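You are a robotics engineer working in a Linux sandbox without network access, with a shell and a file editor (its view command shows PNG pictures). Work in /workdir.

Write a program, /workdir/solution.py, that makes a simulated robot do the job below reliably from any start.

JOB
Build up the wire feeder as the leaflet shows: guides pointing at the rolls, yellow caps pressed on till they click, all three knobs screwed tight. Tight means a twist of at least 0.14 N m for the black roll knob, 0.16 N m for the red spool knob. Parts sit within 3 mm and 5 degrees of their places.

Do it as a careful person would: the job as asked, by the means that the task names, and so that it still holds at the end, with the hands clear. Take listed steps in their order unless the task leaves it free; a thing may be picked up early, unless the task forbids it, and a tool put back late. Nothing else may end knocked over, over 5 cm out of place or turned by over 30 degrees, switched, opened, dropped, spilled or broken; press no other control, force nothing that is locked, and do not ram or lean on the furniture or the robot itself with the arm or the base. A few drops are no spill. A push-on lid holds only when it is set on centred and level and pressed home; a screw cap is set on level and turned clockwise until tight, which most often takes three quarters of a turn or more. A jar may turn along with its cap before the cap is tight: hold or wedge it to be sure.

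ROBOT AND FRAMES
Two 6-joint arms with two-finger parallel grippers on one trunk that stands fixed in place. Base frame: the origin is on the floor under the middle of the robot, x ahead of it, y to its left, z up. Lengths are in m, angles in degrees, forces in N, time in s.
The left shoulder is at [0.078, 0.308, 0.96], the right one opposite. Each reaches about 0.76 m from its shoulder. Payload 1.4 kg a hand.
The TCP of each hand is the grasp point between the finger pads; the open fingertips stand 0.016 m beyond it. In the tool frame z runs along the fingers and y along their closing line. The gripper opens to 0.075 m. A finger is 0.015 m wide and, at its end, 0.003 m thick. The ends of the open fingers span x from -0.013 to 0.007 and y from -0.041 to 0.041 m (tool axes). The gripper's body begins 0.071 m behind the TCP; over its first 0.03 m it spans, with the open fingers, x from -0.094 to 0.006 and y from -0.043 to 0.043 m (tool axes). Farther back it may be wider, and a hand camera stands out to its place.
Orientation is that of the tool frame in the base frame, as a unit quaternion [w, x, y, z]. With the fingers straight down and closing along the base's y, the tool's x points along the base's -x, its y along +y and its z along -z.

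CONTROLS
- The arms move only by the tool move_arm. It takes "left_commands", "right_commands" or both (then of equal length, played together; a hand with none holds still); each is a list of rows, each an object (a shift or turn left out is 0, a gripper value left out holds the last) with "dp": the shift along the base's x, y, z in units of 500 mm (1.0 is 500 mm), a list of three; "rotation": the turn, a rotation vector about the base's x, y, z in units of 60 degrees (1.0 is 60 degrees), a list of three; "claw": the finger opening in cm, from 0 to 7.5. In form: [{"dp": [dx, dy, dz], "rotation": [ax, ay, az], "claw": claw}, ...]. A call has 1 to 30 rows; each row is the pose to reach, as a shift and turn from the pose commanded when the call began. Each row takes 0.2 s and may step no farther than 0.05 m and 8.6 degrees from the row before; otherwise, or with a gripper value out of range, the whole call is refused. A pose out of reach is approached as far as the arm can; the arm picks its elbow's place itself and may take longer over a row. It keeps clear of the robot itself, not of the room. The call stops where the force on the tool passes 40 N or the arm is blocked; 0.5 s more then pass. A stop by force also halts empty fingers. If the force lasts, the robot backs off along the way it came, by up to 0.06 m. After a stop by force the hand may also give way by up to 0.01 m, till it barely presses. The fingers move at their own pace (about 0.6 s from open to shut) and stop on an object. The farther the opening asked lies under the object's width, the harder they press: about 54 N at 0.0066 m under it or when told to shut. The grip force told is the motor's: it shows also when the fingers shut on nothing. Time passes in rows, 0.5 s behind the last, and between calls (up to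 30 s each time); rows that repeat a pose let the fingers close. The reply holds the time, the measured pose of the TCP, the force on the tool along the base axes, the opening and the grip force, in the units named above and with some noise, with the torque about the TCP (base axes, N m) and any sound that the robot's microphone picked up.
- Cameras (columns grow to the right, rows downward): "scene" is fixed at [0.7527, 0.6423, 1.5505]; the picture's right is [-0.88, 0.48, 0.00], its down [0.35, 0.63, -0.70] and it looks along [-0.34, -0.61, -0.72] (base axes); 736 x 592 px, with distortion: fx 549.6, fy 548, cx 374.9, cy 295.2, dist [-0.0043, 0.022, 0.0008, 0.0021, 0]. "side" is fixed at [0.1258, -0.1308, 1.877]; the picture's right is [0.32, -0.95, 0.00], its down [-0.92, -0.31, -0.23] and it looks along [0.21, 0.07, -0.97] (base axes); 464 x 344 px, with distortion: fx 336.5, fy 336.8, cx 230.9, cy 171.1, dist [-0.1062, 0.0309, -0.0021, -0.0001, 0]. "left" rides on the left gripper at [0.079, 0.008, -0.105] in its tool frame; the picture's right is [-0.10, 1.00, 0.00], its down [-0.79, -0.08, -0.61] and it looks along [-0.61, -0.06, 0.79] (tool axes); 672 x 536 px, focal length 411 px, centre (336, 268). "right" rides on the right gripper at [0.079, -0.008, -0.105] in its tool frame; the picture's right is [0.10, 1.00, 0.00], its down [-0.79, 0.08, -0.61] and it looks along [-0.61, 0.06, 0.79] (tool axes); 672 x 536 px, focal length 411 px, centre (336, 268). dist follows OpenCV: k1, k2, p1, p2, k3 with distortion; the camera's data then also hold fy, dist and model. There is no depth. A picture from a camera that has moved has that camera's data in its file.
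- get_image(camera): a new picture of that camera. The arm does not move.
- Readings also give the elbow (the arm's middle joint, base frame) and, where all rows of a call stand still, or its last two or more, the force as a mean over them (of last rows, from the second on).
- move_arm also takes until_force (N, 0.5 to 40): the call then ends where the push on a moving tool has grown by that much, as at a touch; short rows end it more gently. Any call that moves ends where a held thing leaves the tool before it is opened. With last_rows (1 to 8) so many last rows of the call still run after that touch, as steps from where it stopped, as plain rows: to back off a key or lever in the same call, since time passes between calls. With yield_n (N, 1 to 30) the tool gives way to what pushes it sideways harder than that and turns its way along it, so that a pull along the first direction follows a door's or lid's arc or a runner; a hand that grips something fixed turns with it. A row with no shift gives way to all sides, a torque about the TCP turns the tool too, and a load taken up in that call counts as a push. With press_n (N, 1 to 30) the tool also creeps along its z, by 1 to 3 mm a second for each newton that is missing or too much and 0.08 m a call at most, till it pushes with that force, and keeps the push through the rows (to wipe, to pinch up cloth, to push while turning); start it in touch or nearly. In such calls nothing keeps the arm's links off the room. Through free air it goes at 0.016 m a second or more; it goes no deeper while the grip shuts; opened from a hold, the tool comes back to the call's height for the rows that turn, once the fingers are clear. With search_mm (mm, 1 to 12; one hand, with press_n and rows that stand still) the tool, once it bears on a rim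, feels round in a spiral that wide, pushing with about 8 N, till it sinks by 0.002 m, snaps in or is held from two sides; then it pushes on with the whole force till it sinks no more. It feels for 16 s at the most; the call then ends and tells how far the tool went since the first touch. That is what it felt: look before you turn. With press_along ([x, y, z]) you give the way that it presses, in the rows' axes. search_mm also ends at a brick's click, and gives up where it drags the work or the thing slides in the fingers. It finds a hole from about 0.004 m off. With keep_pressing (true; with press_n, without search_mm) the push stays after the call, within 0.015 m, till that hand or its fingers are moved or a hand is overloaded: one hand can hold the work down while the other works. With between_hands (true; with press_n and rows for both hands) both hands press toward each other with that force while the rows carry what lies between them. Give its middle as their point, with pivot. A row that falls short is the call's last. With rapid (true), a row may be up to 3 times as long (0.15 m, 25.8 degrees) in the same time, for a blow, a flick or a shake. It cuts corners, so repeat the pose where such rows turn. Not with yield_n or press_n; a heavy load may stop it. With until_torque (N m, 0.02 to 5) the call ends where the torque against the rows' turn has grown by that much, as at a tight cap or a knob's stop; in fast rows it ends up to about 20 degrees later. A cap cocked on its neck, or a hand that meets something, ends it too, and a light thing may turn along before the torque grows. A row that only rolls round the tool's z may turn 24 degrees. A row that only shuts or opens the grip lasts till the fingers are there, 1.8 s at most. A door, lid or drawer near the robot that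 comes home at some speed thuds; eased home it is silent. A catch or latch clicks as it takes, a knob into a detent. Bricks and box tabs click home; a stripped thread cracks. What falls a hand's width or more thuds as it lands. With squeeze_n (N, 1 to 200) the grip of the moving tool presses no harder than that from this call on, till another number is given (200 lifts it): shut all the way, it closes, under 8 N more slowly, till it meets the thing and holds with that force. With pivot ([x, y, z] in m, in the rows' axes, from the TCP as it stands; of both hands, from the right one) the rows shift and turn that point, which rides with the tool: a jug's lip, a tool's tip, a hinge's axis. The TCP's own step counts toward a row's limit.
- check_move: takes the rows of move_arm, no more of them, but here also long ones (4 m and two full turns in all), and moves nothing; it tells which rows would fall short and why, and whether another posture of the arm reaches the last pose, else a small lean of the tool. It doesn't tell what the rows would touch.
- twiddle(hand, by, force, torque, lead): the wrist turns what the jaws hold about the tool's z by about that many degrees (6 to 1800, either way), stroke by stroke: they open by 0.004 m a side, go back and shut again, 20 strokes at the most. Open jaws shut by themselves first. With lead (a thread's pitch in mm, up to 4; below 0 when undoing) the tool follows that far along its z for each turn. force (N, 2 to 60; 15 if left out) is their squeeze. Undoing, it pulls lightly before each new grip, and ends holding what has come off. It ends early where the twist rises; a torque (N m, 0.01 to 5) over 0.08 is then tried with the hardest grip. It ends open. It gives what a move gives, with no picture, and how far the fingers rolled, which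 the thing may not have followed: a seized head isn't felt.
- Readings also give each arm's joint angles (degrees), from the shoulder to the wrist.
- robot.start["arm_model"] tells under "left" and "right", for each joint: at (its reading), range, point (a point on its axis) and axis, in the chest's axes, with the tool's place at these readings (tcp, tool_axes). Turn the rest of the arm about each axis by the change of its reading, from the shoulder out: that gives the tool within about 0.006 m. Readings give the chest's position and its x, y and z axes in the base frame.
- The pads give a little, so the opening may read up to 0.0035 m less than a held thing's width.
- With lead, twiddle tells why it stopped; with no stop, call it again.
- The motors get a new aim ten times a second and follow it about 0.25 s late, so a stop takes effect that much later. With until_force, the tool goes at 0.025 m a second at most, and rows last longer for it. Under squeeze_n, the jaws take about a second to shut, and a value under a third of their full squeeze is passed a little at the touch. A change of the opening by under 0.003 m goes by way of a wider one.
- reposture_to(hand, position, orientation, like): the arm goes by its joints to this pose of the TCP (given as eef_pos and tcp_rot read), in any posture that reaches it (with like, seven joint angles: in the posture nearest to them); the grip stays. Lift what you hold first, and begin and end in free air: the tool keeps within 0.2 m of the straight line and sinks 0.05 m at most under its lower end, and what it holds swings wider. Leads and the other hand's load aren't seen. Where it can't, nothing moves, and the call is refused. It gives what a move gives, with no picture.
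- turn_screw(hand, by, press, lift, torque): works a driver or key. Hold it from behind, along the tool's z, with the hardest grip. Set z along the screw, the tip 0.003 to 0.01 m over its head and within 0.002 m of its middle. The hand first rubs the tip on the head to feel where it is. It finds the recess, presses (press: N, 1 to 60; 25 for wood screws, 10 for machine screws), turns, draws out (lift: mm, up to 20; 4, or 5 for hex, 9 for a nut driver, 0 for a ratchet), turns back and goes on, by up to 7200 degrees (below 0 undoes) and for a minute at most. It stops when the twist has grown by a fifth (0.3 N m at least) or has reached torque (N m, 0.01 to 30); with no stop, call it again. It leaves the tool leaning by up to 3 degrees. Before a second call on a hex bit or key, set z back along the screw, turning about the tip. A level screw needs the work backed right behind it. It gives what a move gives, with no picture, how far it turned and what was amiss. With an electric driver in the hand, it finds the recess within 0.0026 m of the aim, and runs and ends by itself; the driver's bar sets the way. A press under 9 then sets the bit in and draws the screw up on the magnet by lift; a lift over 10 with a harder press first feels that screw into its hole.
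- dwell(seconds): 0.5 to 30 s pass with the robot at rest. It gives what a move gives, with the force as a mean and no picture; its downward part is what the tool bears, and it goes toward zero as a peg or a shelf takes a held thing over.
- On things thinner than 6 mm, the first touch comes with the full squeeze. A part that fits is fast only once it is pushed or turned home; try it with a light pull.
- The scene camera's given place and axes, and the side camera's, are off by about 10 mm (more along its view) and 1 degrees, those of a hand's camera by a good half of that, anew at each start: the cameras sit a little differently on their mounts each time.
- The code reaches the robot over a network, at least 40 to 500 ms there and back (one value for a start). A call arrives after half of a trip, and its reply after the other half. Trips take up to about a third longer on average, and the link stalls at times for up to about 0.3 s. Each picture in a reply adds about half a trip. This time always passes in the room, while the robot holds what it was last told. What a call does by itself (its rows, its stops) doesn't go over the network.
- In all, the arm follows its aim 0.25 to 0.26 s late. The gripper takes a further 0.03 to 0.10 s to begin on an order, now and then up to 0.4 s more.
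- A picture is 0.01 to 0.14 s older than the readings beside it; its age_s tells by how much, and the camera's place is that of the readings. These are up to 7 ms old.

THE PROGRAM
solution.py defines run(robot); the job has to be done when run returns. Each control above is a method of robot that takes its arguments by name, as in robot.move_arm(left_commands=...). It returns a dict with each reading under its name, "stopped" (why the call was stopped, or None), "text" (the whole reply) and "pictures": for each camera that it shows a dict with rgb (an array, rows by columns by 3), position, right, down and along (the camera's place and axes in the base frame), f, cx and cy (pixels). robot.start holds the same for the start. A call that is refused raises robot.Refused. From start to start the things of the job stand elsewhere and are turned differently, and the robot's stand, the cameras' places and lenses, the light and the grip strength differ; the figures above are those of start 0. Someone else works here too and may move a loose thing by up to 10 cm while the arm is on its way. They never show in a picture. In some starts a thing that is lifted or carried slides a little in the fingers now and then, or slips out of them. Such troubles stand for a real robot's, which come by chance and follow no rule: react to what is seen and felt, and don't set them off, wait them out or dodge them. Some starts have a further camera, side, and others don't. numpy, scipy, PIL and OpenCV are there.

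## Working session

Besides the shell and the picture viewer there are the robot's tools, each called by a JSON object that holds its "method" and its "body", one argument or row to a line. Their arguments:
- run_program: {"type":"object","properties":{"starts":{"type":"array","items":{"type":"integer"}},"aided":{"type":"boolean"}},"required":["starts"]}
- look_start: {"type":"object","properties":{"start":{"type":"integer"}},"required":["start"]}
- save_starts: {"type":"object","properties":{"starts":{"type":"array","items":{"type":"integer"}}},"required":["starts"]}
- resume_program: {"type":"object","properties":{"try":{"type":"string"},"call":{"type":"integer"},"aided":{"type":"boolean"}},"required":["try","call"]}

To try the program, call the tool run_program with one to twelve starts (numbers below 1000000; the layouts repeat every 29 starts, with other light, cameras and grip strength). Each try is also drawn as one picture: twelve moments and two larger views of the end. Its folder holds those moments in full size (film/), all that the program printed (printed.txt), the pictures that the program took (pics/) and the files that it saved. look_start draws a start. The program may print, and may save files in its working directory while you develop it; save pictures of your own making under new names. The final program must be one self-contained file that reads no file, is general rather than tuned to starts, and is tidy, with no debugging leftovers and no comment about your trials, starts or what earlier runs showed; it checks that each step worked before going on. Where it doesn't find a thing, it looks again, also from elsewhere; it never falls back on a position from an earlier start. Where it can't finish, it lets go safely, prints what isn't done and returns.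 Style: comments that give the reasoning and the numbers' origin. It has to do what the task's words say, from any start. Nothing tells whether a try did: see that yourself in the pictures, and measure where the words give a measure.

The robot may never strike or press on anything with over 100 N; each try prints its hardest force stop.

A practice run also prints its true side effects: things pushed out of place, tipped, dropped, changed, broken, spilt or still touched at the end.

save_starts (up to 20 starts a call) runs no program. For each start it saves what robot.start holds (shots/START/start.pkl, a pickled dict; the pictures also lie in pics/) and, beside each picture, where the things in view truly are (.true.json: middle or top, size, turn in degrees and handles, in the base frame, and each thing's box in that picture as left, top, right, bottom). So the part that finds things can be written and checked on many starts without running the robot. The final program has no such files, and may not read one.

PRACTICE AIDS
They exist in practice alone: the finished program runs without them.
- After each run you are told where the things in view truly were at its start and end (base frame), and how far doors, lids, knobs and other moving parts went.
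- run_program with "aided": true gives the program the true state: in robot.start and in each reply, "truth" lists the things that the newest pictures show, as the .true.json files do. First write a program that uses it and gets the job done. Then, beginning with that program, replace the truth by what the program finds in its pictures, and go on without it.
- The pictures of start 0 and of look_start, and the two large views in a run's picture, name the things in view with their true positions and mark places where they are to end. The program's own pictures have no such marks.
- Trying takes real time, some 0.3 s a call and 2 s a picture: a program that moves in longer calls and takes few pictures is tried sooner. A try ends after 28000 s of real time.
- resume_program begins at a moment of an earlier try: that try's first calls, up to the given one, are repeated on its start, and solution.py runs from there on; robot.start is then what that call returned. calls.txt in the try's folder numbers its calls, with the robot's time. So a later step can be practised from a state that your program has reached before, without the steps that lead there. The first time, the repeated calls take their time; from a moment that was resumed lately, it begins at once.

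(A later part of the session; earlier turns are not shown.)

```bash
cd /workdir/runs; grep -v "settle" 015_start1/out.txt | cut -c1-190 | sed -n 1,175p
```

```text
0s c0 p-1 fingers left 0.93
5s c2 p-1 fingers right 0.91
10s c5 p0 plate 0.82 [0.5 -0.0 0.8] leaflet 0.97 224
37s c17 p6 calibrated left 6 [440.2 -49.2 781.0 -89.9]
99s c42 p18 calibrated right 6 [441.8 -47.2 779.7 -89.7]
132s c54 p24 stock 16 
    black roll knob [538.8 263.9 737.2] s0.68 d0.39 tilt0 
    black roll knob [448.9 -519.1 735.9] s0.84 d0.37 tilt0 
    blue wire spool [434.6 417.4 738.5] s0.87 d0.45 tilt0 
    brass outlet guide [309.9 -266.2 737.2] s0.61 d0.39 tilt0 
    brass pinion [565.7 -521.0 740.1] s0.84 d0.44 tilt0 
    green middle guide [354.2 273.0 738.5] s0.62 d0.41 tilt0 
    grey drive gear [290.7 3.9 738.0] s0.75 d0.25 tilt0 
    grey drive gear [502.1 -328.9 739.3] s0.66 d0.36 tilt1 
    red pressure arm [456.5 193.7 735.4] s0.77 d0.46 tilt0 
    red pressure arm [300.3 -372.6 735.8] s0.76 d0.40 tilt0 
    red spool knob [610.9 -373.5 736.3] s0.83 d0.43 tilt0 
    steel feed roll [379.3 -350.0 738.4] s0.81 d0.44 tilt0 
    steel feed roll [373.1 183.1 737.9] s0.83 d0.44 tilt0 
    white inlet guide [312.2 214.9 739.5] s0.69 d0.39 tilt0 
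    yellow pivot cap [337.4 373.1 739.0] s0.76 d0.40 tilt0 
    yellow pivot cap [413.3 -411.7 737.6] s0.88 d0.44 tilt0
132s c54 p24 move white inlet guide left 1.29 10 14.00 True [430.5 -24.3 779.7]
140s c57 p25 pick [0.4 1.2 0.0 0.4 -0.1 0.6]
146s c60 p25 shut 13.10 14.00 [-1.3 0.2 1.6 0.3 -0.1 -0.1]
156s c64 p26 held 0.64 [2.1 -0.1 -1.1 -0.1 0.5 -1.9]
156s c64 p26 align 0.93 350 [0.3 1.0 -0.7]
156s c64 p26 over [-0.3 -0.9 6.2 0.8 -0.3 -2.1] F [0.1 -1.3 2.3] tz 0.03 lead [-0.3 1.4 0.5 -0.6 -0.5 -0.6] true z12 y-90 t1
159s c65 p26 peck [-0.5 -0.5 -0.1 0.9 -0.6 0.2] F [-4.8 3.6 3.0] tz 0.02 lead [0.0 2.7 -0.6 0.4 -0.0 -0.2] true z7 y-88 t1 [0.0 0.0]
162s c66 p26 peck [-1.5 0.6 -5.1 1.3 -0.8 0.3] F [-1.2 0.6 1.1] tz -0.01 lead [-0.0 1.8 -0.1 0.2 -0.1 -0.0] true z1 y-88 t1 [0.1 0.0]
162s c66 p26 slide [-1.5 0.6 1.9 1.3 -0.8 0.3] F [-1.2 0.6 1.1] tz -0.01 lead [-0.0 1.8 -0.1 0.2 -0.1 -0.0] true z1 y-88 t1
164s c67 p26 slide [-1.0 1.6 1.2 0.2 -0.6 0.1] F [5.6 -5.6 0.9] tz 0.08 lead [0.3 -1.9 1.1 -1.5 -1.3 -0.9] true z0 y-88 t1
169s c71 p27 done white inlet guide ([0.438, -0.029, 0.798], -88.0, 0)
169s c71 p27 move green middle guide left 2.48 25 14.00 True [431.0 -102.3 779.7]
179s c74 p28 pick [-0.6 0.6 1.1 -0.2 -0.2 0.4]
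184s c76 p28 shut 13.10 14.00 [2.3 -0.3 -0.5 0.2 0.3 0.4]
194s c80 p29 held 0.69 [-1.8 0.4 0.6 0.5 0.8 0.0]
194s c80 p29 align 0.86 504 [0.1 2.3 -1.5]
194s c80 p29 over [-4.7 0.2 8.2 1.4 -0.6 1.2] F [0.5 -0.7 1.6] tz 0.02 lead [-0.1 1.0 1.5 -1.5 -0.6 -0.4] true z13 y-89 t1
196s c82 p30 held 0.75 [1.0 -0.1 -0.5 0.1 -0.4 -0.7]
196s c82 p30 align 0.86 502 [-1.4 -1.4 -0.1]
196s c82 p30 over [-0.9 -3.2 7.4 0.1 0.2 -0.9] F [4.9 -4.7 -0.9] tz 0.05 lead [0.3 -2.2 0.4 -0.7 -0.6 -0.8] true z13 y-90 t1
198s c84 p31 held 0.76 [0.2 -0.0 -0.1 -0.2 -0.2 0.2]
198s c84 p31 align 0.87 510 [0.4 -0.0 0.6]
198s c84 p31 over [0.1 -1.4 10.2 -0.1 0.6 0.0] F [-0.3 0.2 -1.2] tz -0.07 lead [0.3 -2.1 -1.4 0.9 0.9 0.9] true z16 y-90 t1
201s c85 p31 peck [2.2 -0.6 0.4 -0.0 0.2 0.2] F [-2.4 0.9 3.8] tz 0.03 lead [0.1 2.4 0.0 0.4 -0.0 -0.1] true z7 y-90 t0 [0.0 0.0]
204s c86 p31 peck [-0.0 -0.9 -0.8 0.4 0.1 0.1] F [-5.1 4.8 1.8] tz 0.00 lead [0.0 2.3 -0.1 0.1 0.1 0.0] true z6 y-90 t1 [0.1 0.1]
206s c87 p31 peck [-1.3 -1.4 -5.9 0.8 0.0 0.1] F [-4.0 3.4 -0.4] tz -0.04 lead [0.1 1.8 -0.1 0.2 0.0 -0.0] true z0 y-90 t1 [-0.1 -0.3]
206s c87 p31 slide [-1.3 -1.4 1.1 0.8 0.0 0.1] F [-4.0 3.4 -0.4] tz -0.04 lead [0.1 1.8 -0.1 0.2 0.0 -0.0] true z0 y-90 t1
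212s c91 p32 done green middle guide ([0.438, -0.105, 0.798], -90.0, 0)
212s c91 p32 move brass outlet guide right 0.85 0 14.00 True [431.4 -180.3 779.7]
228s c96 p33 pick [3.9 -0.2 -0.2 -0.0 -0.5 0.2]
234s c99 p33 shut 13.10 14.00 [1.3 -0.2 0.2 0.4 0.1 0.3]
245s c103 p34 held 0.80 [-0.2 2.3 1.2 -0.8 0.3 -0.3]
245s c103 p34 align 0.87 558 [-0.5 0.7 0.1]
245s c103 p34 over [-3.3 3.3 10.0 -0.6 0.3 -0.2] F [-0.1 1.8 0.8] tz 0.04 lead [-0.5 1.3 0.5 -0.5 0.4 -0.8] true z17 y-90 t1
247s c105 p35 held 0.79 [-0.1 0.2 0.5 -0.2 0.0 -0.2]
247s c105 p35 align 0.87 540 [0.4 0.1 0.0]
247s c105 p35 over [1.0 1.2 10.4 -0.5 0.1 -0.0] F [-6.1 -1.1 -0.7] tz -0.01 lead [-0.5 1.5 -1.4 1.1 0.6 0.8] true z17 y-90 t1
250s c106 p35 peck [1.8 -0.5 0.2 -0.1 0.7 0.0] F [-4.2 -1.5 5.0] tz 0.00 lead [-0.1 2.2 0.1 0.2 0.2 0.0] true z7 y-90 t1 [0.0 0.0]
252s c107 p35 peck [-0.4 -0.5 -5.4 0.7 0.5 -0.0] F [-1.5 0.4 1.2] tz 0.00 lead [0.0 1.4 -0.0 0.4 0.0 -0.0] true z1 y-90 t2 [-0.2 -0.0]
252s c107 p35 slide [-0.4 -0.5 1.6 0.7 0.5 -0.0] F [-1.5 0.4 1.2] tz 0.00 lead [0.0 1.4 -0.0 0.4 0.0 -0.0] true z1 y-90 t2
255s c108 p35 slide [-0.3 -0.1 0.6 0.2 0.4 0.1] F [5.3 1.3 0.8] tz -0.03 lead [-0.4 -1.7 1.2 -1.4 1.0 0.9] true z0 y-89 t1
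260s c112 p36 done brass outlet guide ([0.438, -0.181, 0.798], -89.0, 0)
260s c112 p36 move brass pinion right 1.92 20 20.00 True [397.6 -102.5 779.7]
266s c114 p37 pick [2.6 3.4 1.3 -0.1 0.3 -0.8]
275s c119 p37 shut 18.60 20.00 [-0.2 -0.9 -0.8 -1.1 -0.2 0.4]
283s c122 p38 held 0.80 [-0.1 0.3 0.4 0.0 0.5 -0.2]
283s c122 p38 align 0.89 612 [-0.4 -0.4 -0.9]
283s c122 p38 over [-3.7 1.1 7.0 0.8 0.3 -0.2] F [0.6 -0.3 1.8] tz 0.05 lead [0.2 1.1 0.4 -0.6 -0.7 -0.8] true z22 y0 t1
285s c124 p39 held 0.79 [-0.1 -0.0 0.0 -0.0 0.2 -0.3]
285s c124 p39 align 0.86 653 [-0.1 1.7 0.8]
285s c124 p39 over [-1.0 2.4 8.8 0.6 0.2 0.0] F [-0.4 1.4 -3.6] tz -0.05 lead [-0.4 -2.0 -1.0 -1.1 0.5 0.8] true z24 y0 t0
288s c125 p39 peck [0.7 1.1 -4.3 1.1 0.8 0.0] F [-0.4 -1.3 1.2] tz 0.02 lead [-0.1 1.3 0.0 0.5 -0.0 -0.0] true z10 y0 t1 [0.0 0.0]
288s c125 p39 slide [0.7 1.1 11.1 1.1 0.8 0.0] F [-0.4 -1.3 1.2] tz 0.02 lead [-0.1 1.3 0.0 0.5 -0.0 -0.0] true z10 y0 t1
290s c126 p39 slide [0.0 1.2 0.6 0.3 0.4 0.3] F [0.5 1.3 8.0] tz -0.04 lead [-0.6 1.3 1.5 -1.8 1.0 0.8] true z0 y1 t0
295s c130 p40 done brass pinion ([0.405, -0.105, 0.792], 1.0, 0)
295s c130 p40 move grey drive gear right 0.57 5 22.00 True [415.2 -66.4 779.7]
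303s c132 p41 pick [-1.2 1.8 0.3 0.1 -0.2 -0.1]
306s c134 p41 shut 20.80 22.00 [0.0 -2.1 -0.5 0.0 0.1 0.1]
314s c137 p42 held 0.77 [-0.1 -0.1 -0.1 0.1 -0.0 0.8]
314s c137 p42 align 0.91 390 [0.1 -0.3 0.1]
314s c137 p42 over [-3.3 4.2 7.1 1.0 -0.2 -0.4] F [-0.3 -0.2 0.3] tz -0.05 lead [-0.0 0.7 1.2 -1.2 0.5 0.7] true z36 y-176 t1
316s c139 p43 held 0.78 [0.0 0.0 -0.0 0.1 0.0 0.0]
316s c139 p43 align 0.91 393 [-0.4 1.0 -0.3]
316s c139 p43 over [-3.5 3.5 4.5 1.0 -0.3 0.3] F [2.0 2.8 -2.2] tz -0.04 lead [-0.6 -2.4 0.5 -0.8 -0.8 0.9] true z34 y-175 t1
318s c141 p44 held 0.77 [0.0 0.0 -0.1 -0.1 -0.0 -0.0]
318s c141 p44 align 0.89 370 [0.1 0.1 0.4]
318s c141 p44 over [0.9 3.0 7.3 0.1 -0.3 0.2] F [0.8 1.6 -2.6] tz 0.00 lead [-0.5 -2.4 -0.9 -0.6 -0.9 0.5] true z37 y-176 t0
323s c143 p44 peck [0.4 1.6 -6.3 0.4 0.4 0.1] F [-2.1 -1.4 0.7] tz 0.03 lead [-0.1 1.4 -0.1 0.5 -0.1 0.0] true z23 y-175 t1 [0.0 0.0]
323s c143 p44 slide [0.4 1.6 23.7 0.4 0.4 0.6] F [-2.1 -1.4 0.7] tz 0.03 lead [-0.1 1.4 -0.1 0.5 -0.1 0.0] true z23 y-175 t1
326s c144 p44 slide [-0.1 1.3 0.4 0.1 0.1 0.9] F [1.0 1.1 4.9] tz -0.05 lead [-0.5 1.4 1.2 -1.4 0.7 0.7] true z0 y-175 t0
331s c148 p45 done grey drive gear ([0.423, -0.069, 0.792], -175.0, 0)
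331s c148 p45 move grey drive gear right 0.50 5 22.00 True [415.6 -138.4 779.7]
338s c150 p46 pick [-2.9 0.8 -0.2 0.7 -0.1 -0.2]
344s c153 p46 shut 20.80 22.00 [0.8 1.7 0.5 0.0 0.1 -0.2]
351s c156 p47 held 0.73 [0.3 0.1 -0.6 0.0 0.3 -0.5]
351s c156 p47 align 0.92 419 [-0.3 -0.3 -0.2]
351s c156 p47 over [-3.3 3.7 6.9 0.8 -0.3 -1.8] F [0.7 -0.3 0.0] tz -0.04 lead [0.1 1.2 0.4 -0.6 0.3 0.6] true z36 y-130 t1
354s c158 p48 held 0.71 [-0.0 -0.0 0.1 -0.1 -0.1 0.0]
354s c158 p48 align 0.92 438 [0.2 1.5 0.3]
354s c158 p48 over [1.0 2.1 8.5 0.0 -0.1 0.1] F [0.5 1.1 -3.6] tz -0.06 lead [-0.4 -2.2 -0.9 -0.8 -0.7 0.9] true z38 y-128 t0
356s c159 p48 peck [0.4 1.7 -5.2 1.1 0.5 0.3] F [-0.4 0.1 1.7] tz -0.01 lead [-0.2 1.4 -0.0 0.4 -0.0 -0.1] true z25 y-129 t1 [0.0 0.0]
356s c159 p48 slide [0.4 1.7 24.8 1.1 0.5 0.5] F [-0.4 0.1 1.7] tz -0.01 lead [-0.2 1.4 -0.0 0.4 -0.0 -0.1] true z25 y-129 t1
360s c160 p48 slide [0.1 1.3 0.1 0.4 0.2 0.7] F [2.8 1.7 7.2] tz -0.05 lead [-0.5 1.1 1.6 -1.8 0.8 0.8] true z0 y-128 t0
365s c164 p49 done grey drive gear ([0.423, -0.141, 0.792], -128.0, 0)
365s c164 p49 move steel feed roll right 1.06 5 30.00 True [415.2 -66.4 787.7]
373s c166 p50 pick [-0.8 -4.0 0.6 -0.0 -0.1 0.3]
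383s c171 p50 shut 28.20 30.00 [0.5 -0.3 0.9 0.5 -0.4 0.1]
390s c174 p51 held 0.74 [-0.5 0.1 0.2 0.4 0.2 -0.1]
390s c174 p51 align 0.88 576 [-0.7 -0.5 -0.8]
390s c174 p51 over [-1.8 2.6 19.4 0.0 -0.3 0.1] F [0.4 1.1 0.9] tz 0.08 lead [0.1 1.5 0.5 -0.5 -0.7 -0.8] true z39 y137 t0
392s c176 p52 held 0.72 [0.1 0.0 -0.1 0.2 -0.1 0.1]
392s c176 p52 align 0.88 567 [-0.4 0.7 0.5]
392s c176 p52 over [0.6 1.6 21.7 -0.1 -0.2 0.3] F [-6.2 -3.5 -0.5] tz -0.05 lead [-0.4 1.3 -0.8 0.5 -0.6 0.8] true z41 y137 t0
397s c178 p52 peck [-0.6 0.0 -6.2 0.4 0.2 -0.0] F [-2.3 -0.4 1.6] tz -0.02 lead [-0.0 1.5 -0.1 0.4 -0.0 0.0] true z13 y137 t1 [0.0 0.0]
397s c178 p52 slide [-0.6 0.0 5.3 0.4 0.2 -0.1] F [-2.3 -0.4 1.6] tz -0.02 lead [-0.0 1.5 -0.1 0.4 -0.0 0.0] true z13 y137 t1
399s c179 p52 slide [-1.0 0.5 0.1 0.4 0.0 -0.2] F [0.9 1.2 5.4] tz -0.01 lead [-0.4 1.4 1.2 -1.6 0.7 0.1] true z8 y137 t1
404s c183 p53 done steel feed roll ([0.423, -0.069, 0.796], 137.0, 0)
404s c183 p53 move steel feed roll right 2.80 25 30.00 True [415.6 -138.4 787.7]
411s c185 p54 pick [1.5 0.3 1.8 0.9 -0.0 0.1]
418s c189 p54 shut 28.50 30.00 [-0.2 0.1 -0.3 0.9 0.3 -0.1]
427s c192 p55 held 0.79 [-0.3 -0.2 -0.1 0.5 0.5 -0.1]
427s c192 p55 align 0.83 506 [-0.5 0.0 -1.0]
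427s c192 p55 over [-2.9 5.2 17.7 0.4 -0.7 0.3] F [-0.1 -0.6 2.9] tz 0.02 lead [-0.3 1.0 0.8 -1.0 0.8 -0.6] true z37 y-55 t1
429s c194 p56 held 0.80 [-0.0 -0.0 0.0 0.1 0.1 -0.1]
429s c194 p56 align 0.81 504 [-0.8 0.9 0.3]
429s c194 p56 over [-0.3 2.8 20.4 0.0 -0.3 0.4] F [-0.2 1.0 -3.3] tz -0.01 lead [-0.4 -1.6 -1.1 0.8 -0.8 0.8] true z40 y-55 t1
434s c196 p56 peck [-0.9 0.4 -3.8 0.8 0.2 -0.1] F [-1.8 -0.2 1.8] tz 0.00 lead [-0.0 1.5 -0.1 0.2 -0.1 0.0] true z15 y-55 t2 [0.0 0.0]
434s c196 p56 slide [-0.9 0.4 7.7 0.8 0.2 0.1] F [-1.8 -0.2 1.8] tz 0.00 lead [-0.0 1.5 -0.1 0.2 -0.1 0.0] true z15 y-55 t2
436s c197 p56 slide [-0.9 1.1 0.1 0.4 0.0 0.2] F [-0.9 0.2 6.0] tz -0.02 lead [-0.4 1.3 1.2 -1.8 0.7 0.1] true z8 y-55 t1
441s c201 p57 done steel feed roll ([0.423, -0.141, 0.796], -55.0, 0)
441s c201 p57 move black roll knob right 0.32 5 26.00 True [415.2 -66.4 799.7]
448s c203 p58 pick [-1.0 3.1 -0.0 -0.5 -0.3 -0.1]
456s c207 p58 shut 25.00 26.00 [2.0 -0.9 0.7 -0.3 -0.0 0.2]
464s c210 p59 held 0.66 [0.0 0.3 -0.2 0.2 0.2 -0.1]
464s c210 p59 align 0.90 372 [-0.1 -0.8 -0.1]
464s c210 p59 over [-2.0 4.3 9.5 0.7 -0.1 -0.1] F [0.4 0.1 0.8] tz 0.03 lead [-0.1 1.2 1.0 -1.1 0.5 -0.3] true z42 y80 t0
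466s c212 p60 held 0.62 [0.0 -0.0 -0.1 0.1 0.4 -0.1]
466s c212 p60 align 0.89 364 [-0.8 1.1 0.0]
466s c212 p60 over [-1.4 3.0 8.6 0.7 0.1 0.4] F [5.1 4.5 -0.7] tz -0.06 lead [-0.5 -2.1 0.8 -0.9 -0.6 0.8] true z41 y81 t0
468s c214 p61 held 0.63 [0.0 -0.0 -0.1 0.2 0.3 -0.1]
468s c214 p61 align 0.91 357 [0.3 -0.2 0.1]
468s c214 p61 over [-1.0 1.6 8.2 0.6 0.0 0.4] F [5.1 5.4 0.5] tz -0.05 lead [-0.5 -2.1 0.7 -0.8 0.6 0.7] true z41 y81 t0
471s c215 p61 peck [-0.1 0.1 -1.9 1.0 0.6 0.1] F [-3.2 -3.0 3.0] tz -0.01 lead [-0.1 2.0 -0.0 0.1 0.1 -0.1] true z31 y81 t1 [0.0 0.0]
473s c216 p61 peck [-0.2 0.6 -1.9 1.0 0.7 -0.1] F [-3.4 -2.0 3.3] tz -0.01 lead [-0.1 2.0 0.0 0.1 0.0 0.1] true z31 y81 t1 [-0.1 -0.1]
475s c217 p61 peck [-0.1 -0.8 -1.9 1.0 0.7 -0.1] F [-3.0 -1.3 3.2] tz 0.01 lead [0.1 2.0 0.0 0.1 -0.1 -0.0] true z31 y81 t1 [-0.1 0.0]
475s c218 p62 held 0.67 [-0.3 0.1 0.2 0.0 0.1 -0.1]
475s c218 p62 align 0.93 353 [-0.4 -0.6 0.2]
478s c219 p62 peck [-1.4 0.9 -1.4 1.4 0.4 0.1] F [-3.1 -1.3 3.4] tz 0.02 lead [-0.0 2.0 0.0 -0.1 -0.1 0.0] true z31 y81 t0 [-0.3 -0.1]
480s c220 p62 peck [-1.6 -0.2 -1.3 1.4 0.6 -0.1] F [-3.3 -1.9 4.1] tz -0.02 lead [0.0 2.0 0.0 -0.2 0.0 -0.0] true z31 y81 t1 [-0.1 0.2]
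483s c221 p62 peck [0.2 0.9 -2.6 1.1 0.3 0.2] F [-3.5 -2.3 2.3] tz 0.01 lead [-0.0 1.9 0.0 0.1 -0.2 -0.1] true z30 y81 t0 [0.1 0.2]
484s c222 p62 pressed [1.4 0.7 5.2 1.0 0.4 0.4] F [2.8 1.0 7.7] tz 0.01 lead [-0.0 2.5 1.6 -0.0 0.2 0.0] true z28 y81 t0
487s c223 p62 first turn [1.2 -2.3 5.3 0.6 -0.5 -58.4] F [5.0 1.9 -0.2] tz 0.11 lead [-0.2 -1.7 1.0 0.6 -0.6 -2.2] true z28 y23 t0 12
492s c226 p62 turning right 27 10
504s c229 p62 stroke [0.0 0.0 5.3 -0.0 -0.0 -75.3] F [-0.5 -1.1 0.3] tz 0.04 lead [0.1 -0.0 -0.1 -0.3 0.0 -0.1] true z28 y22 t0 0 25.90
511s c230 p62 turned [-2.7 -0.9 4.6 0.6 -0.0 105.0] F [4.7 2.8 -0.9] tz 0.07 lead [-0.4 -1.7 0.4 1.3 -0.8 -2.6] true z27 y-159 t0 True
522s c234 p62 stroke [0.0 0.0 7.0 -0.0 -0.0 -75.3] F [-2.0 0.0 -0.2] tz -0.04 lead [0.0 0.0 0.0 -0.1 0.0 0.1] true z27 y-160 t0 1 25.00
532s c235 p62 turned [-2.5 -1.7 6.5 0.6 -0.4 104.1] F [4.5 2.4 -1.4] tz 0.09 lead [-0.3 -1.5 0.3 1.1 -0.3 -1.5] true z26 y19 t0 True
543s c239 p62 stroke [0.0 0.0 6.0 -0.0 -0.0 -75.3] F [-0.5 -0.5 0.6] tz -0.03 lead [-0.0 -0.0 -0.0 -0.2 0.1 0.1] true z26 y18 t0 2 25.00
551s c240 p62 turned [-2.9 -1.8 5.8 0.8 -0.2 105.1] F [2.5 2.1 -1.8] tz 0.08 lead [-0.4 -1.6 0.3 1.3 -0.4 -2.6] true z26 y-161 t0 True
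562s c244 p62 stroke [0.0 0.0 6.0 -0.0 -0.0 -75.3] F [-1.3 -1.9 0.4] tz -0.03 lead [-0.0 -0.0 0.0 -0.2 0.0 0.1] true z26 y-163 t0 3 25.00
570s c245 p62 turned [-2.7 -0.6 5.4 0.8 -0.8 105.1] F [3.3 2.7 -1.7] tz 0.08 lead [-0.3 -1.7 0.5 1.1 -0.4 -2.8] true z25 y18 t0 True
581s c249 p62 stroke [0.0 0.0 5.0 -0.0 -0.0 -75.3] F [-1.6 -0.4 0.6] tz -0.02 lead [-0.0 0.0 -0.0 -0.4 0.0 0.1] true z25 y16 t0 4 25.00
589s c250 p62 turned [-3.1 -1.9 4.5 0.9 -0.7 105.0] F [3.0 1.8 -1.2] tz 0.05 lead [-0.3 -1.7 0.4 1.3 -0.4 -2.7] true z25 y-162 t0 True
600s c254 p62 stroke [0.0 0.0 5.0 -0.0 -0.0 -75.3] F [-1.3 0.0 -0.5] tz -0.01 lead [0.1 0.0 0.0 -0.2 -0.1 0.0] true z25 y-164 t0 5 25.00
608s c255 p62 turned [-2.7 -1.6 4.3 1.1 -0.4 105.0] F [4.0 2.4 0.6] tz 0.06 lead [-0.3 -2.0 0.8 0.9 -0.4 -2.5] true z24 y17 t0 True
618s c259 p62 stroke [0.0 0.0 4.0 -0.0 -0.0 -75.3] F [0.3 0.5 -0.3] tz -0.04 lead [0.0 0.0 -0.0 -0.0 0.0 -0.0] true z24 y16 t0 6 25.00
628s c260 p62 turned [-2.6 -1.2 3.2 0.5 -0.9 104.8] F [0.4 1.6 -4.1] tz 0.09 lead [-0.3 -2.3 -0.4 0.2 -0.5 -3.1] true z23 y-162 t0 True
642s c266 p62 stroke [0.0 0.0 3.0 -0.0 -0.0 -75.3] F [-0.9 -1.0 0.0] tz -0.01 lead [0.0 0.0 -0.0 0.1 -0.1 -0.1] true z23 y-164 t0 7 25.00
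650s c267 p62 turned [-2.4 -1.7 2.5 0.7 -1.2 104.7] F [3.5 1.8 -1.2] tz 0.05 lead [-0.2 -2.0 0.7 1.1 -0.3 -2.7] true z23 y17 t0 True
660s c271 p62 stroke [0.0 0.0 3.0 -0.0 -0.0 -75.3] F [-0.3 0.3 0.5] tz 0.01 lead [0.0 0.0 -0.0 -0.1 -0.0 0.0] true z23 y16 t0 8 25.00
669s c272 p62 turned [-2.8 -1.0 2.3 0.9 -0.6 104.7] F [3.0 2.1 -0.7] tz 0.06 lead [-0.4 -1.7 0.5 1.1 -0.4 -2.8] true z22 y-163 t0 True
679s c276 p62 stroke [0.0 0.0 2.0 -0.0 -0.0 -75.3] F [0.2 -0.4 0.8] tz 0.00 lead [0.0 -0.0 0.0 0.0 0.0 0.1] true z22 y-165 t0 9 25.00
687s c277 p62 turned [-2.9 -0.9 1.5 0.9 -0.9 105.2] F [1.3 3.0 -1.9] tz 0.09 lead [-0.3 -1.6 0.3 1.3 -0.4 -2.9] true z21 y17 t0 True
```

```bash
cd /workdir/runs; grep -v "settle\| stroke \| held \| align \| over " 015_start1/out.txt | awk '$1+0>=687' | sed -e 's/ p[0-9]* / /' -e 's/F \[/F[/' | awk '/turned/{n++; if ($NF=="True" && n%4) next} {print}' | cut -c1-175
```

```text
744s c292 turned [-2.6 -3.9 0.9 0.6 -0.4 106.3] F[2.5 2.5 -1.9] tz 0.40 lead [-0.2 -1.4 0.4 1.3 -0.1 -3.8] true z20 y81 t0 True
825s c312 turned [-1.3 3.0 0.6 0.6 -1.4 106.2] F[2.6 2.1 0.5] tz 0.31 lead [-0.6 -1.7 0.6 1.1 -0.8 -3.7] true z20 y81 t0 True
902s c332 turned [-3.1 -2.9 0.8 1.0 -0.6 105.0] F[3.3 0.0 0.3] tz 0.35 lead [-0.3 -1.7 0.8 0.9 -0.0 -3.4] true z20 y81 t0 True
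978s c352 turned [-2.5 2.2 0.1 0.7 -1.3 106.1] F[3.1 1.7 -0.2] tz 0.34 lead [-0.6 -1.6 0.6 1.1 -0.8 -3.5] true z20 y81 t0 True
1055s c373 turned [-2.8 2.2 0.0 0.7 -1.6 106.2] F[2.6 2.6 -0.5] tz 0.27 lead [-0.5 -1.7 0.5 1.2 -1.0 -3.6] true z20 y81 t0 True
1079s c381 tighten [-3.5 0.4 0.4 0.7 -1.2 104.7] F[-1.0 0.1 -0.1] tz 0.36 lead [-0.0 0.0 -0.0 0.9 0.0 -2.6] true z20 y81 t0 2 
1081s c382 tighten [-3.3 0.9 0.6 0.7 -1.2 104.5] F[-1.0 -1.7 0.5] tz 0.61 lead [0.3 0.0 0.1 1.1 -0.0 -4.3] true z20 y81 t0 4 
1082s c383 tighten [-3.5 1.3 0.8 0.7 -1.2 103.9] F[2.9 0.7 0.7] tz 0.88 lead [-0.4 0.0 0.9 1.3 0.0 -5.7] true z20 y81 t0 6 
1083s c384 tighten [-3.3 1.6 0.6 0.7 -1.3 102.7] F[1.0 -0.8 3.3] tz 1.03 lead [-0.4 1.3 0.8 1.5 0.6 -6.5] true z20 y81 t0 8 
1084s c385 tighten [-3.4 1.2 0.8 0.7 -1.2 100.3] F[0.0 -1.0 2.8] tz 0.96 lead [-0.3 0.8 0.9 1.4 0.8 -6.1] true z20 y81 t0 10 
1086s c386 tighten [-3.3 1.0 0.6 0.6 -1.1 98.0] F[0.9 0.0 4.9] tz 0.91 lead [-0.3 1.3 0.8 1.4 0.9 -5.9] true z20 y81 t0 12 
1087s c387 tighten [-2.8 0.6 0.7 0.4 -1.1 94.5] F[1.3 0.2 4.9] tz 0.80 lead [-0.3 1.3 0.8 1.4 1.0 -5.3] true z20 y81 t0 15 
1092s c391 done black roll knob ([0.423, -0.069, 0.813], 81.0, 0)
1092s c391 move black roll knob left 2.19 25 26.00 True [415.6 -138.4 799.7]
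1104s c394 pick [-3.2 -2.2 0.9 0.2 0.3 0.4]
1110s c397 shut 24.60 26.00 [-0.6 0.7 -1.2 0.1 0.0 -0.2]
1122s c403 peck [-0.9 -0.7 -1.3 1.1 -0.0 0.2] F[-2.1 2.2 3.8] tz -0.02 lead [0.1 2.4 -0.2 0.1 -0.1 -0.1] true z31 y125 t0 [0.0 0.0]
1125s c404 peck [-3.4 -0.8 -1.8 1.3 -0.1 -0.0] F[-6.6 8.1 3.1] tz -0.05 lead [0.0 2.9 -1.1 0.2 0.2 0.0] true z31 y125 t1 [0.1 0.1]
1128s c405 peck [2.4 -0.6 -3.3 0.4 0.1 0.1] F[-3.2 4.1 1.1] tz 0.02 lead [-0.1 1.5 0.8 0.1 0.3 -0.1] true z28 y125 t0 [-0.3 0.3]
1128s c406 pressed [2.5 -2.2 5.2 0.5 0.2 0.2] F[-0.3 0.7 7.8] tz 0.02 lead [0.1 3.3 2.0 2.1 -0.0 -0.1] true z28 y125 t0
1131s c407 first turn [2.4 -2.8 5.9 0.2 -0.1 -43.3] F[-5.2 5.9 -0.2] tz 0.07 lead [0.4 2.3 -2.2 1.7 -1.1 -2.5] true z28 y81 t0 9
1136s c410 turning right 27 10
1204s c427 turned [-1.0 -2.6 5.4 0.4 -0.8 -137.0] F[4.2 2.3 -2.6] tz 0.04 lead [-0.2 -1.5 0.5 1.1 -0.1 -1.6] true z26 y-106 t0 True
1277s c446 turned [-1.4 -3.0 3.6 0.6 -0.3 -135.4] F[1.8 1.3 -2.2] tz 0.08 lead [-0.3 -1.5 0.6 1.1 -0.3 -2.7] true z23 y-111 t0 True
1350s c465 turned [-1.5 -2.0 0.1 0.5 0.1 -135.1] F[1.7 1.4 -3.1] tz 0.07 lead [-0.4 -1.6 0.4 1.3 -0.6 -2.5] true z21 y-112 t0 True
1428s c487 turned [-1.6 2.2 -0.1 0.7 -1.5 -134.2] F[2.2 1.4 -1.2] tz 0.13 lead [-0.4 -1.6 0.6 1.2 -1.0 -3.3] true z20 y125 t0 True
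1444s c492 !! move_arm stopped in row 13 (right hand): the torque grew by the amount asked; the commanded pose is now the measured on None 
1444s c493 turned [4.5 -0.2 1.0 -0.2 0.9 -25.5] F[0.6 0.7 0.8] tz 0.12 lead [-0.0 0.0 0.0 -0.1 -0.4 -1.2] true z20 y125 t0 False
1447s c495 tighten [3.8 -0.7 0.8 -0.1 1.0 -25.7] F[-1.8 0.4 0.4] tz 0.35 lead [-0.3 0.0 -0.1 -0.9 -0.9 -2.6] true z20 y125 t0 2 
1448s c496 tighten [3.8 -0.7 0.9 -0.1 1.1 -25.9] F[-6.3 -2.9 1.3] tz 0.64 lead [-0.4 1.3 -1.2 -1.0 -1.1 -4.3] true z20 y125 t0 4 
1450s c497 tighten [3.7 -0.8 1.0 0.0 1.1 -26.7] F[-6.7 -3.4 0.7] tz 0.90 lead [-0.4 1.2 -1.0 -1.3 -1.4 -5.5] true z20 y125 t0 6 
1451s c498 tighten [3.9 -1.0 1.0 -0.1 1.3 -28.4] F[5.4 1.9 0.3] tz 0.88 lead [-0.5 -1.7 0.7 -1.0 -1.3 -5.7] true z20 y125 t0 8 
1452s c499 tighten [3.1 -1.1 1.0 0.2 1.4 -30.9] F[-5.0 -4.0 0.2] tz 0.80 lead [-0.5 1.3 -1.2 -1.2 -1.0 -5.3] true z20 y125 t0 10 
1453s c500 tighten [2.7 -1.4 1.0 0.3 1.6 -33.1] F[-5.4 -4.3 2.3] tz 0.69 lead [-0.6 1.2 -1.1 -1.3 -0.8 -4.9] true z20 y125 t0 12 
1454s c501 tighten [2.5 -1.7 1.2 0.4 1.5 -36.3] F[1.0 0.6 5.9] tz 0.68 lead [-0.6 0.7 0.9 -1.4 -0.9 -4.8] true z20 y125 t0 15 
1456s c502 tighten [1.8 -2.0 0.9 0.7 1.5 -39.8] F[-1.4 -1.0 6.1] tz 0.58 lead [-0.5 1.2 0.9 -1.5 -0.8 -4.3] true z20 y125 t0 18 
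1457s c503 tighten [0.9 -2.4 0.9 0.9 1.6 -43.3] F[3.2 0.6 -0.3] tz 0.46 lead [-0.5 -1.8 0.9 -1.6 -0.6 -3.9] true z20 y125 t0 21 
1458s c504 tighten [0.2 -2.5 0.8 1.0 1.4 -46.7] F[4.6 1.3 1.3] tz 0.43 lead [-0.5 -1.7 0.8 -1.5 -0.7 -3.5] true z20 y125 t0 24 
1460s c505 tighten [0.4 -2.3 0.6 1.1 1.3 -49.7] F[-4.0 -2.5 0.7] tz 0.59 lead [-0.5 1.1 -1.0 -1.6 -0.9 -4.4] true z20 y125 t0 28 
1461s c506 tighten [1.0 -2.6 0.8 1.0 1.3 -52.6] F[5.4 0.8 -0.7] tz 0.77 lead [-0.5 -1.8 0.9 -1.4 -1.2 -5.5] true z20 y125 t0 32 
1462s c507 tighten [0.6 -2.6 0.9 0.9 1.3 -55.2] F[6.0 1.4 -0.5] tz 1.00 lead [-0.6 -1.6 0.7 -1.1 -1.4 -6.8] true z20 y125 t0 36 
1464s c508 tighten [-0.7 -2.3 1.1 1.4 1.3 -59.9] F[-5.4 -3.5 1.0] tz 0.86 lead [-0.7 1.2 -1.0 -1.6 -1.2 -6.1] true z20 y125 t0 40 
1469s c512 done black roll knob ([0.423, -0.141, 0.813], 125.0, 0)
1469s c512 move red pressure arm right 1.43 5 20.00 True [464.2 -66.1 779.7]
1475s c514 pick [-0.5 3.1 3.0 -0.1 0.3 -0.2]
1480s c516 shut 19.80 20.00 [1.8 -1.1 0.2 0.3 0.1 -0.3]
1496s c523 peck [0.1 1.3 -8.4 0.9 -0.5 0.2] F[-1.8 -0.8 0.1] tz -0.04 lead [-0.1 1.4 -0.2 0.6 -0.2 -0.1] true z25 y-90 t1 [0.0 0.0]
1496s c523 slide [0.1 1.3 24.6 0.9 -0.5 0.2] F[-1.8 -0.8 0.1] tz -0.04 lead [-0.1 1.4 -0.2 0.6 -0.2 -0.1] true z25 y-90 t1
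1502s c524 slide [-0.3 0.3 -0.4 0.2 -0.3 -0.2] F[4.8 2.8 7.5] tz 0.07 lead [0.0 1.4 1.3 -1.3 -0.9 -0.7] true z0 y-90 t0
1507s c528 done red pressure arm ([0.46, -0.069, 0.794], -90.0, 0)
1507s c528 move red pressure arm left 4.19 0 20.00 False [325.0 175.0 737.7]
1523s c532 pick [-2.5 1.6 -1.9 -0.1 0.2 -0.2]
1529s c535 shut 19.50 20.00 [2.4 0.9 0.2 0.2 0.0 0.2]
1546s c543 move red pressure arm right 2.70 25 20.00 True [464.6 -138.1 779.7]
1560s c547 pick [-2.3 1.9 2.0 -0.0 0.4 -0.3]
1573s c554 shut 19.80 20.00 [1.1 -0.2 1.2 0.7 -0.2 -0.2]
1589s c562 peck [0.1 1.4 -8.3 1.4 0.0 0.1] F[-3.0 -0.2 -1.0] tz 0.00 lead [-0.1 1.0 0.0 0.6 -0.1 0.0] true z23 y-90 t2 [0.0 0.0]
1589s c562 slide [0.1 1.4 24.7 1.4 0.0 0.1] F[-3.0 -0.2 -1.0] tz 0.00 lead [-0.1 1.0 0.0 0.6 -0.1 0.0] true z23 y-90 t2
1592s c563 slide [-0.9 0.3 0.8 0.5 0.1 -0.0] F[0.9 0.3 6.2] tz -0.05 lead [-0.2 1.3 1.5 -1.9 0.0 0.1] true z0 y-90 t1
1597s c567 done red pressure arm ([0.46, -0.141, 0.794], -90.0, 0)
1597s c567 move yellow pivot cap right 1.12 10 16.00 True [464.1 -46.1 804.7]
1606s c569 pick [2.0 0.5 -0.8 -0.4 -0.0 0.3]
1611s c572 shut 14.70 16.00 [0.9 -1.1 -0.5 -0.0 0.1 0.0]
1626s c580 peck [-2.3 0.7 -1.4 1.3 0.5 -0.0] F[-3.2 -0.8 2.8] tz 0.02 lead [-0.1 2.2 -0.1 -0.2 0.0 -0.0] true z34 y-50 t1 [0.0 0.0]
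1628s c581 peck [-0.2 0.6 -1.3 0.9 0.8 -0.1] F[-2.9 -1.8 4.5] tz -0.01 lead [-0.1 2.1 0.1 -0.0 0.1 0.1] true z34 y-50 t1 [0.2 0.1]
1631s c582 peck [0.2 -0.4 -1.2 0.8 1.0 -0.0] F[-1.4 -0.8 4.6] tz 0.02 lead [0.0 2.2 0.0 0.1 0.0 -0.0] true z34 y-50 t1 [0.1 -0.2]
1634s c584 peck [0.5 0.8 -2.3 1.0 0.3 0.2] F[-2.8 -1.5 2.7] tz -0.01 lead [-0.0 2.1 -0.1 0.2 -0.0 0.0] true z33 y-50 t1 [-0.0 0.2]
1635s c585 !! move_arm  snap 
1635s c585 cap [1.8 -0.7 -2.5 0.9 0.3 0.4] F[0.9 -0.7 8.5] tz 0.01 lead [0.1 3.4 1.6 1.7 0.1 -0.1] true z25 y-50 t1 8 ['snap']
1639s c589 done yellow pivot cap ([0.472, -0.049, 0.816], -49.0, 0)
1639s c589 move yellow pivot cap left 3.20 30 16.00 True [464.5 -118.1 804.7]
1653s c592 pick [0.5 -2.7 0.9 0.4 0.1 0.5]
1659s c595 shut 14.70 16.00 [1.8 1.0 1.3 0.3 0.3 -0.1]
1674s c602 peck [1.9 -0.7 -3.6 0.5 0.1 -0.2] F[-4.7 4.2 0.6] tz 0.00 lead [-0.0 2.2 -0.6 1.3 0.2 0.0] true z31 y55 t0 [0.0 0.0]
1676s c603 !! move_arm  snap 
1676s c603 cap [2.4 -1.5 -2.6 0.5 0.2 -0.7] F[2.5 -3.1 11.6] tz 0.02 lead [0.0 4.3 2.2 5.2 0.1 -0.1] true z25 y55 t0 8 ['snap']
1680s c607 done yellow pivot cap ([0.472, -0.121, 0.816], 56.0, 0)
1680s c607 move blue wire spool left 1.27 10 61.20 True [462.6 60.9 782.7]
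1689s c609 pick [0.9 1.8 0.7 0.3 0.2 -0.1]
1695s c612 shut 60.50 61.20 [0.8 0.8 2.4 0.8 0.2 -0.1]
1713s c621 peck [-0.6 1.4 -12.4 1.1 0.3 -0.1] F[-1.1 1.0 -2.7] tz 0.05 lead [-0.1 1.1 -0.6 1.1 -0.0 0.1] true z32 y-45 t1 [0.0 0.0]
1713s c621 slide [-0.6 1.4 31.1 1.1 0.3 -0.1] F[-1.1 1.0 -2.7] tz 0.05 lead [-0.1 1.1 -0.6 1.1 -0.0 0.1] true z32 y-45 t1
1719s c622 slide [-0.4 -0.0 0.4 0.4 0.1 -0.3] F[4.1 -1.2 8.2] tz -0.03 lead [-0.3 1.0 2.0 -2.0 0.7 1.0] true z3 y-45 t0
1725s c626 done blue wire spool ([0.471, 0.059, 0.807], -45.0, 0)
1725s c626 move red spool knob right 1.84 25 36.00 True [462.6 60.9 827.7]
1737s c629 pick [-2.5 3.4 2.7 -0.5 0.3 -0.1]
1745s c633 shut 32.00 36.00 [1.5 -0.7 -0.1 -1.1 0.3 0.5]
1762s c642 peck [3.4 1.4 -2.5 0.1 0.3 -0.1] F[-3.5 -3.9 1.4] tz 0.02 lead [-0.1 1.9 0.0 0.8 -0.2 0.1] true z57 y-90 t0 [0.0 0.0]
1765s c643 peck [2.3 0.8 -0.2 0.2 0.3 -0.1] F[-2.4 -1.6 1.7] tz -0.03 lead [0.0 2.2 0.0 0.4 -0.3 -0.0] true z60 y-90 t0 [-0.0 -0.1]
1768s c644 peck [3.0 0.8 -2.5 0.2 0.4 0.0] F[-1.9 -2.0 2.2] tz 0.04 lead [-0.0 2.0 -0.0 0.7 -0.3 0.0] true z57 y-90 t0 [0.3 -0.1]
1770s c646 peck [2.9 0.3 -2.1 0.3 0.0 -0.1] F[-0.7 0.4 5.0] tz 0.02 lead [0.0 2.0 0.0 0.6 -0.3 -0.0] true z57 y-90 t0 [0.1 -0.1]
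1771s c647 pressed [2.7 0.2 9.2 0.4 -0.1 -0.0] F[-1.3 -0.5 7.1] tz -0.02 lead [0.0 3.2 2.0 1.8 -0.2 0.1] true z57 y-90 t0
1775s c648 first turn [2.3 0.5 10.3 0.5 -0.6 -59.6] F[-3.3 -4.7 0.6] tz 0.15 lead [0.4 1.0 0.5 -0.4 -1.0 -1.3] true z57 y-150 t0 12
1780s c651 turning left 27 10
1840s c666 turned [-0.9 2.1 7.6 0.6 0.2 89.5] F[-2.6 2.5 -0.3] tz 0.05 lead [-0.5 0.6 0.0 -0.0 -0.6 -2.1] true z55 y28 t0 True
1918s c688 turned [-1.6 2.2 4.3 0.7 -0.1 89.9] F[-6.5 3.6 0.1] tz 0.07 lead [-0.4 0.7 -0.4 0.4 -0.6 -2.2] true z52 y22 t0 True
1994s c709 turned [-4.2 1.7 1.5 1.2 -0.3 88.8] F[-5.7 3.0 -0.6] tz 0.06 lead [-0.3 0.7 -0.4 0.3 -0.8 -1.4] true z49 y14 t0 True
2023s c718 !! move_arm stopped in row 6 (left hand): the torque grew by the amount asked; the commanded pose is now the measured one None 
2024s c719 turned [-1.4 2.6 -0.1 0.7 -0.5 -111.6] F[-0.3 -0.1 0.3] tz 0.03 lead [-0.1 0.0 -0.0 -0.2 -0.0 -1.1] true z48 y-90 t0 False
2026s c721 tighten [-1.2 2.3 0.2 0.7 -0.4 -111.8] F[1.6 -0.1 0.4] tz 0.38 lead [-0.3 0.0 -0.0 -1.1 -0.6 -2.7] true z48 y-90 t0 2 
2028s c722 tighten [-1.7 2.5 -0.1 0.7 -0.4 -112.0] F[-7.9 4.5 0.1] tz 0.74 lead [-0.3 1.5 -1.3 -1.3 -0.8 -4.5] true z48 y-91 t0 4 
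2029s c723 tighten [-1.6 2.6 -0.2 0.7 -0.4 -112.2] F[-9.7 5.0 0.4] tz 1.07 lead [-0.4 1.5 -1.3 -1.7 -0.9 -6.3] true z48 y-91 t0 6 
2030s c724 tighten [-1.6 2.5 -0.1 1.0 -0.2 -112.6] F[-9.6 5.2 -0.5] tz 1.29 lead [-0.5 1.2 -0.7 -2.4 -0.8 -7.8] true z48 y-91 t0 8 
2032s c725 tighten [-0.5 2.9 0.8 0.6 -0.2 -114.5] F[5.0 -3.8 -1.0] tz 1.31 lead [-0.5 -1.9 0.8 -2.0 -0.9 -7.9] true z48 y-91 t0 10 
2033s c726 tighten [-0.1 3.2 0.1 0.4 -0.3 -116.6] F[-2.9 1.2 2.8] tz 1.26 lead [-0.5 1.5 0.6 -1.6 -0.9 -7.7] true z48 y-91 t0 12 
2035s c727 tighten [-1.1 2.8 -0.3 0.8 -0.1 -119.7] F[-7.5 2.8 -0.4] tz 1.16 lead [-0.6 1.3 -1.0 -2.0 -0.7 -7.6] true z48 y-91 t0 15 
2036s c728 tighten [0.7 3.7 0.4 0.4 -0.2 -123.6] F[5.9 -3.9 -0.1] tz 1.00 lead [-0.6 -2.1 1.1 -1.7 -0.8 -6.5] true z48 y-91 t0 18 
2038s c729 tighten [1.2 4.0 0.3 0.0 -0.3 -127.1] F[6.5 -4.6 0.4] tz 0.88 lead [-0.6 -1.8 0.5 -1.0 -0.8 -6.1] true z48 y-91 t0 21 
2039s c730 tighten [-0.4 3.0 -0.4 0.6 -0.2 -132.1] F[-6.3 2.5 0.5] tz 0.66 lead [-0.5 1.3 -1.0 -1.4 -0.6 -4.2] true z48 y-91 t0 24 
2040s c731 tighten [0.2 2.8 0.3 0.6 -0.2 -134.4] F[5.0 -4.5 -0.6] tz 0.89 lead [-0.6 -2.2 1.2 -1.8 -0.8 -5.8] true z48 y-91 t0 28 
2042s c732 tighten [0.2 2.3 0.3 0.2 -0.0 -137.4] F[4.2 -3.5 -0.8] tz 1.05 lead [-0.6 -1.7 0.4 -1.2 -0.7 -6.8] true z48 y-91 t0 32 
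2043s c733 tighten [-0.1 2.4 -0.2 0.6 0.0 -139.6] F[-7.4 3.2 -0.5] tz 1.37 lead [-0.7 1.3 -0.9 -1.9 -1.0 -8.6] true z48 y-91 t0 36 
2044s c734 tighten [1.4 2.9 0.3 0.0 -0.0 -143.1] F[4.5 -4.1 -1.0] tz 1.34 lead [-0.8 -1.9 0.6 -1.3 -1.0 -8.9] true z48 y-91 t0 40 
2050s c738 done red spool knob ([0.471, 0.058, 0.84], -90.0, 0)
```

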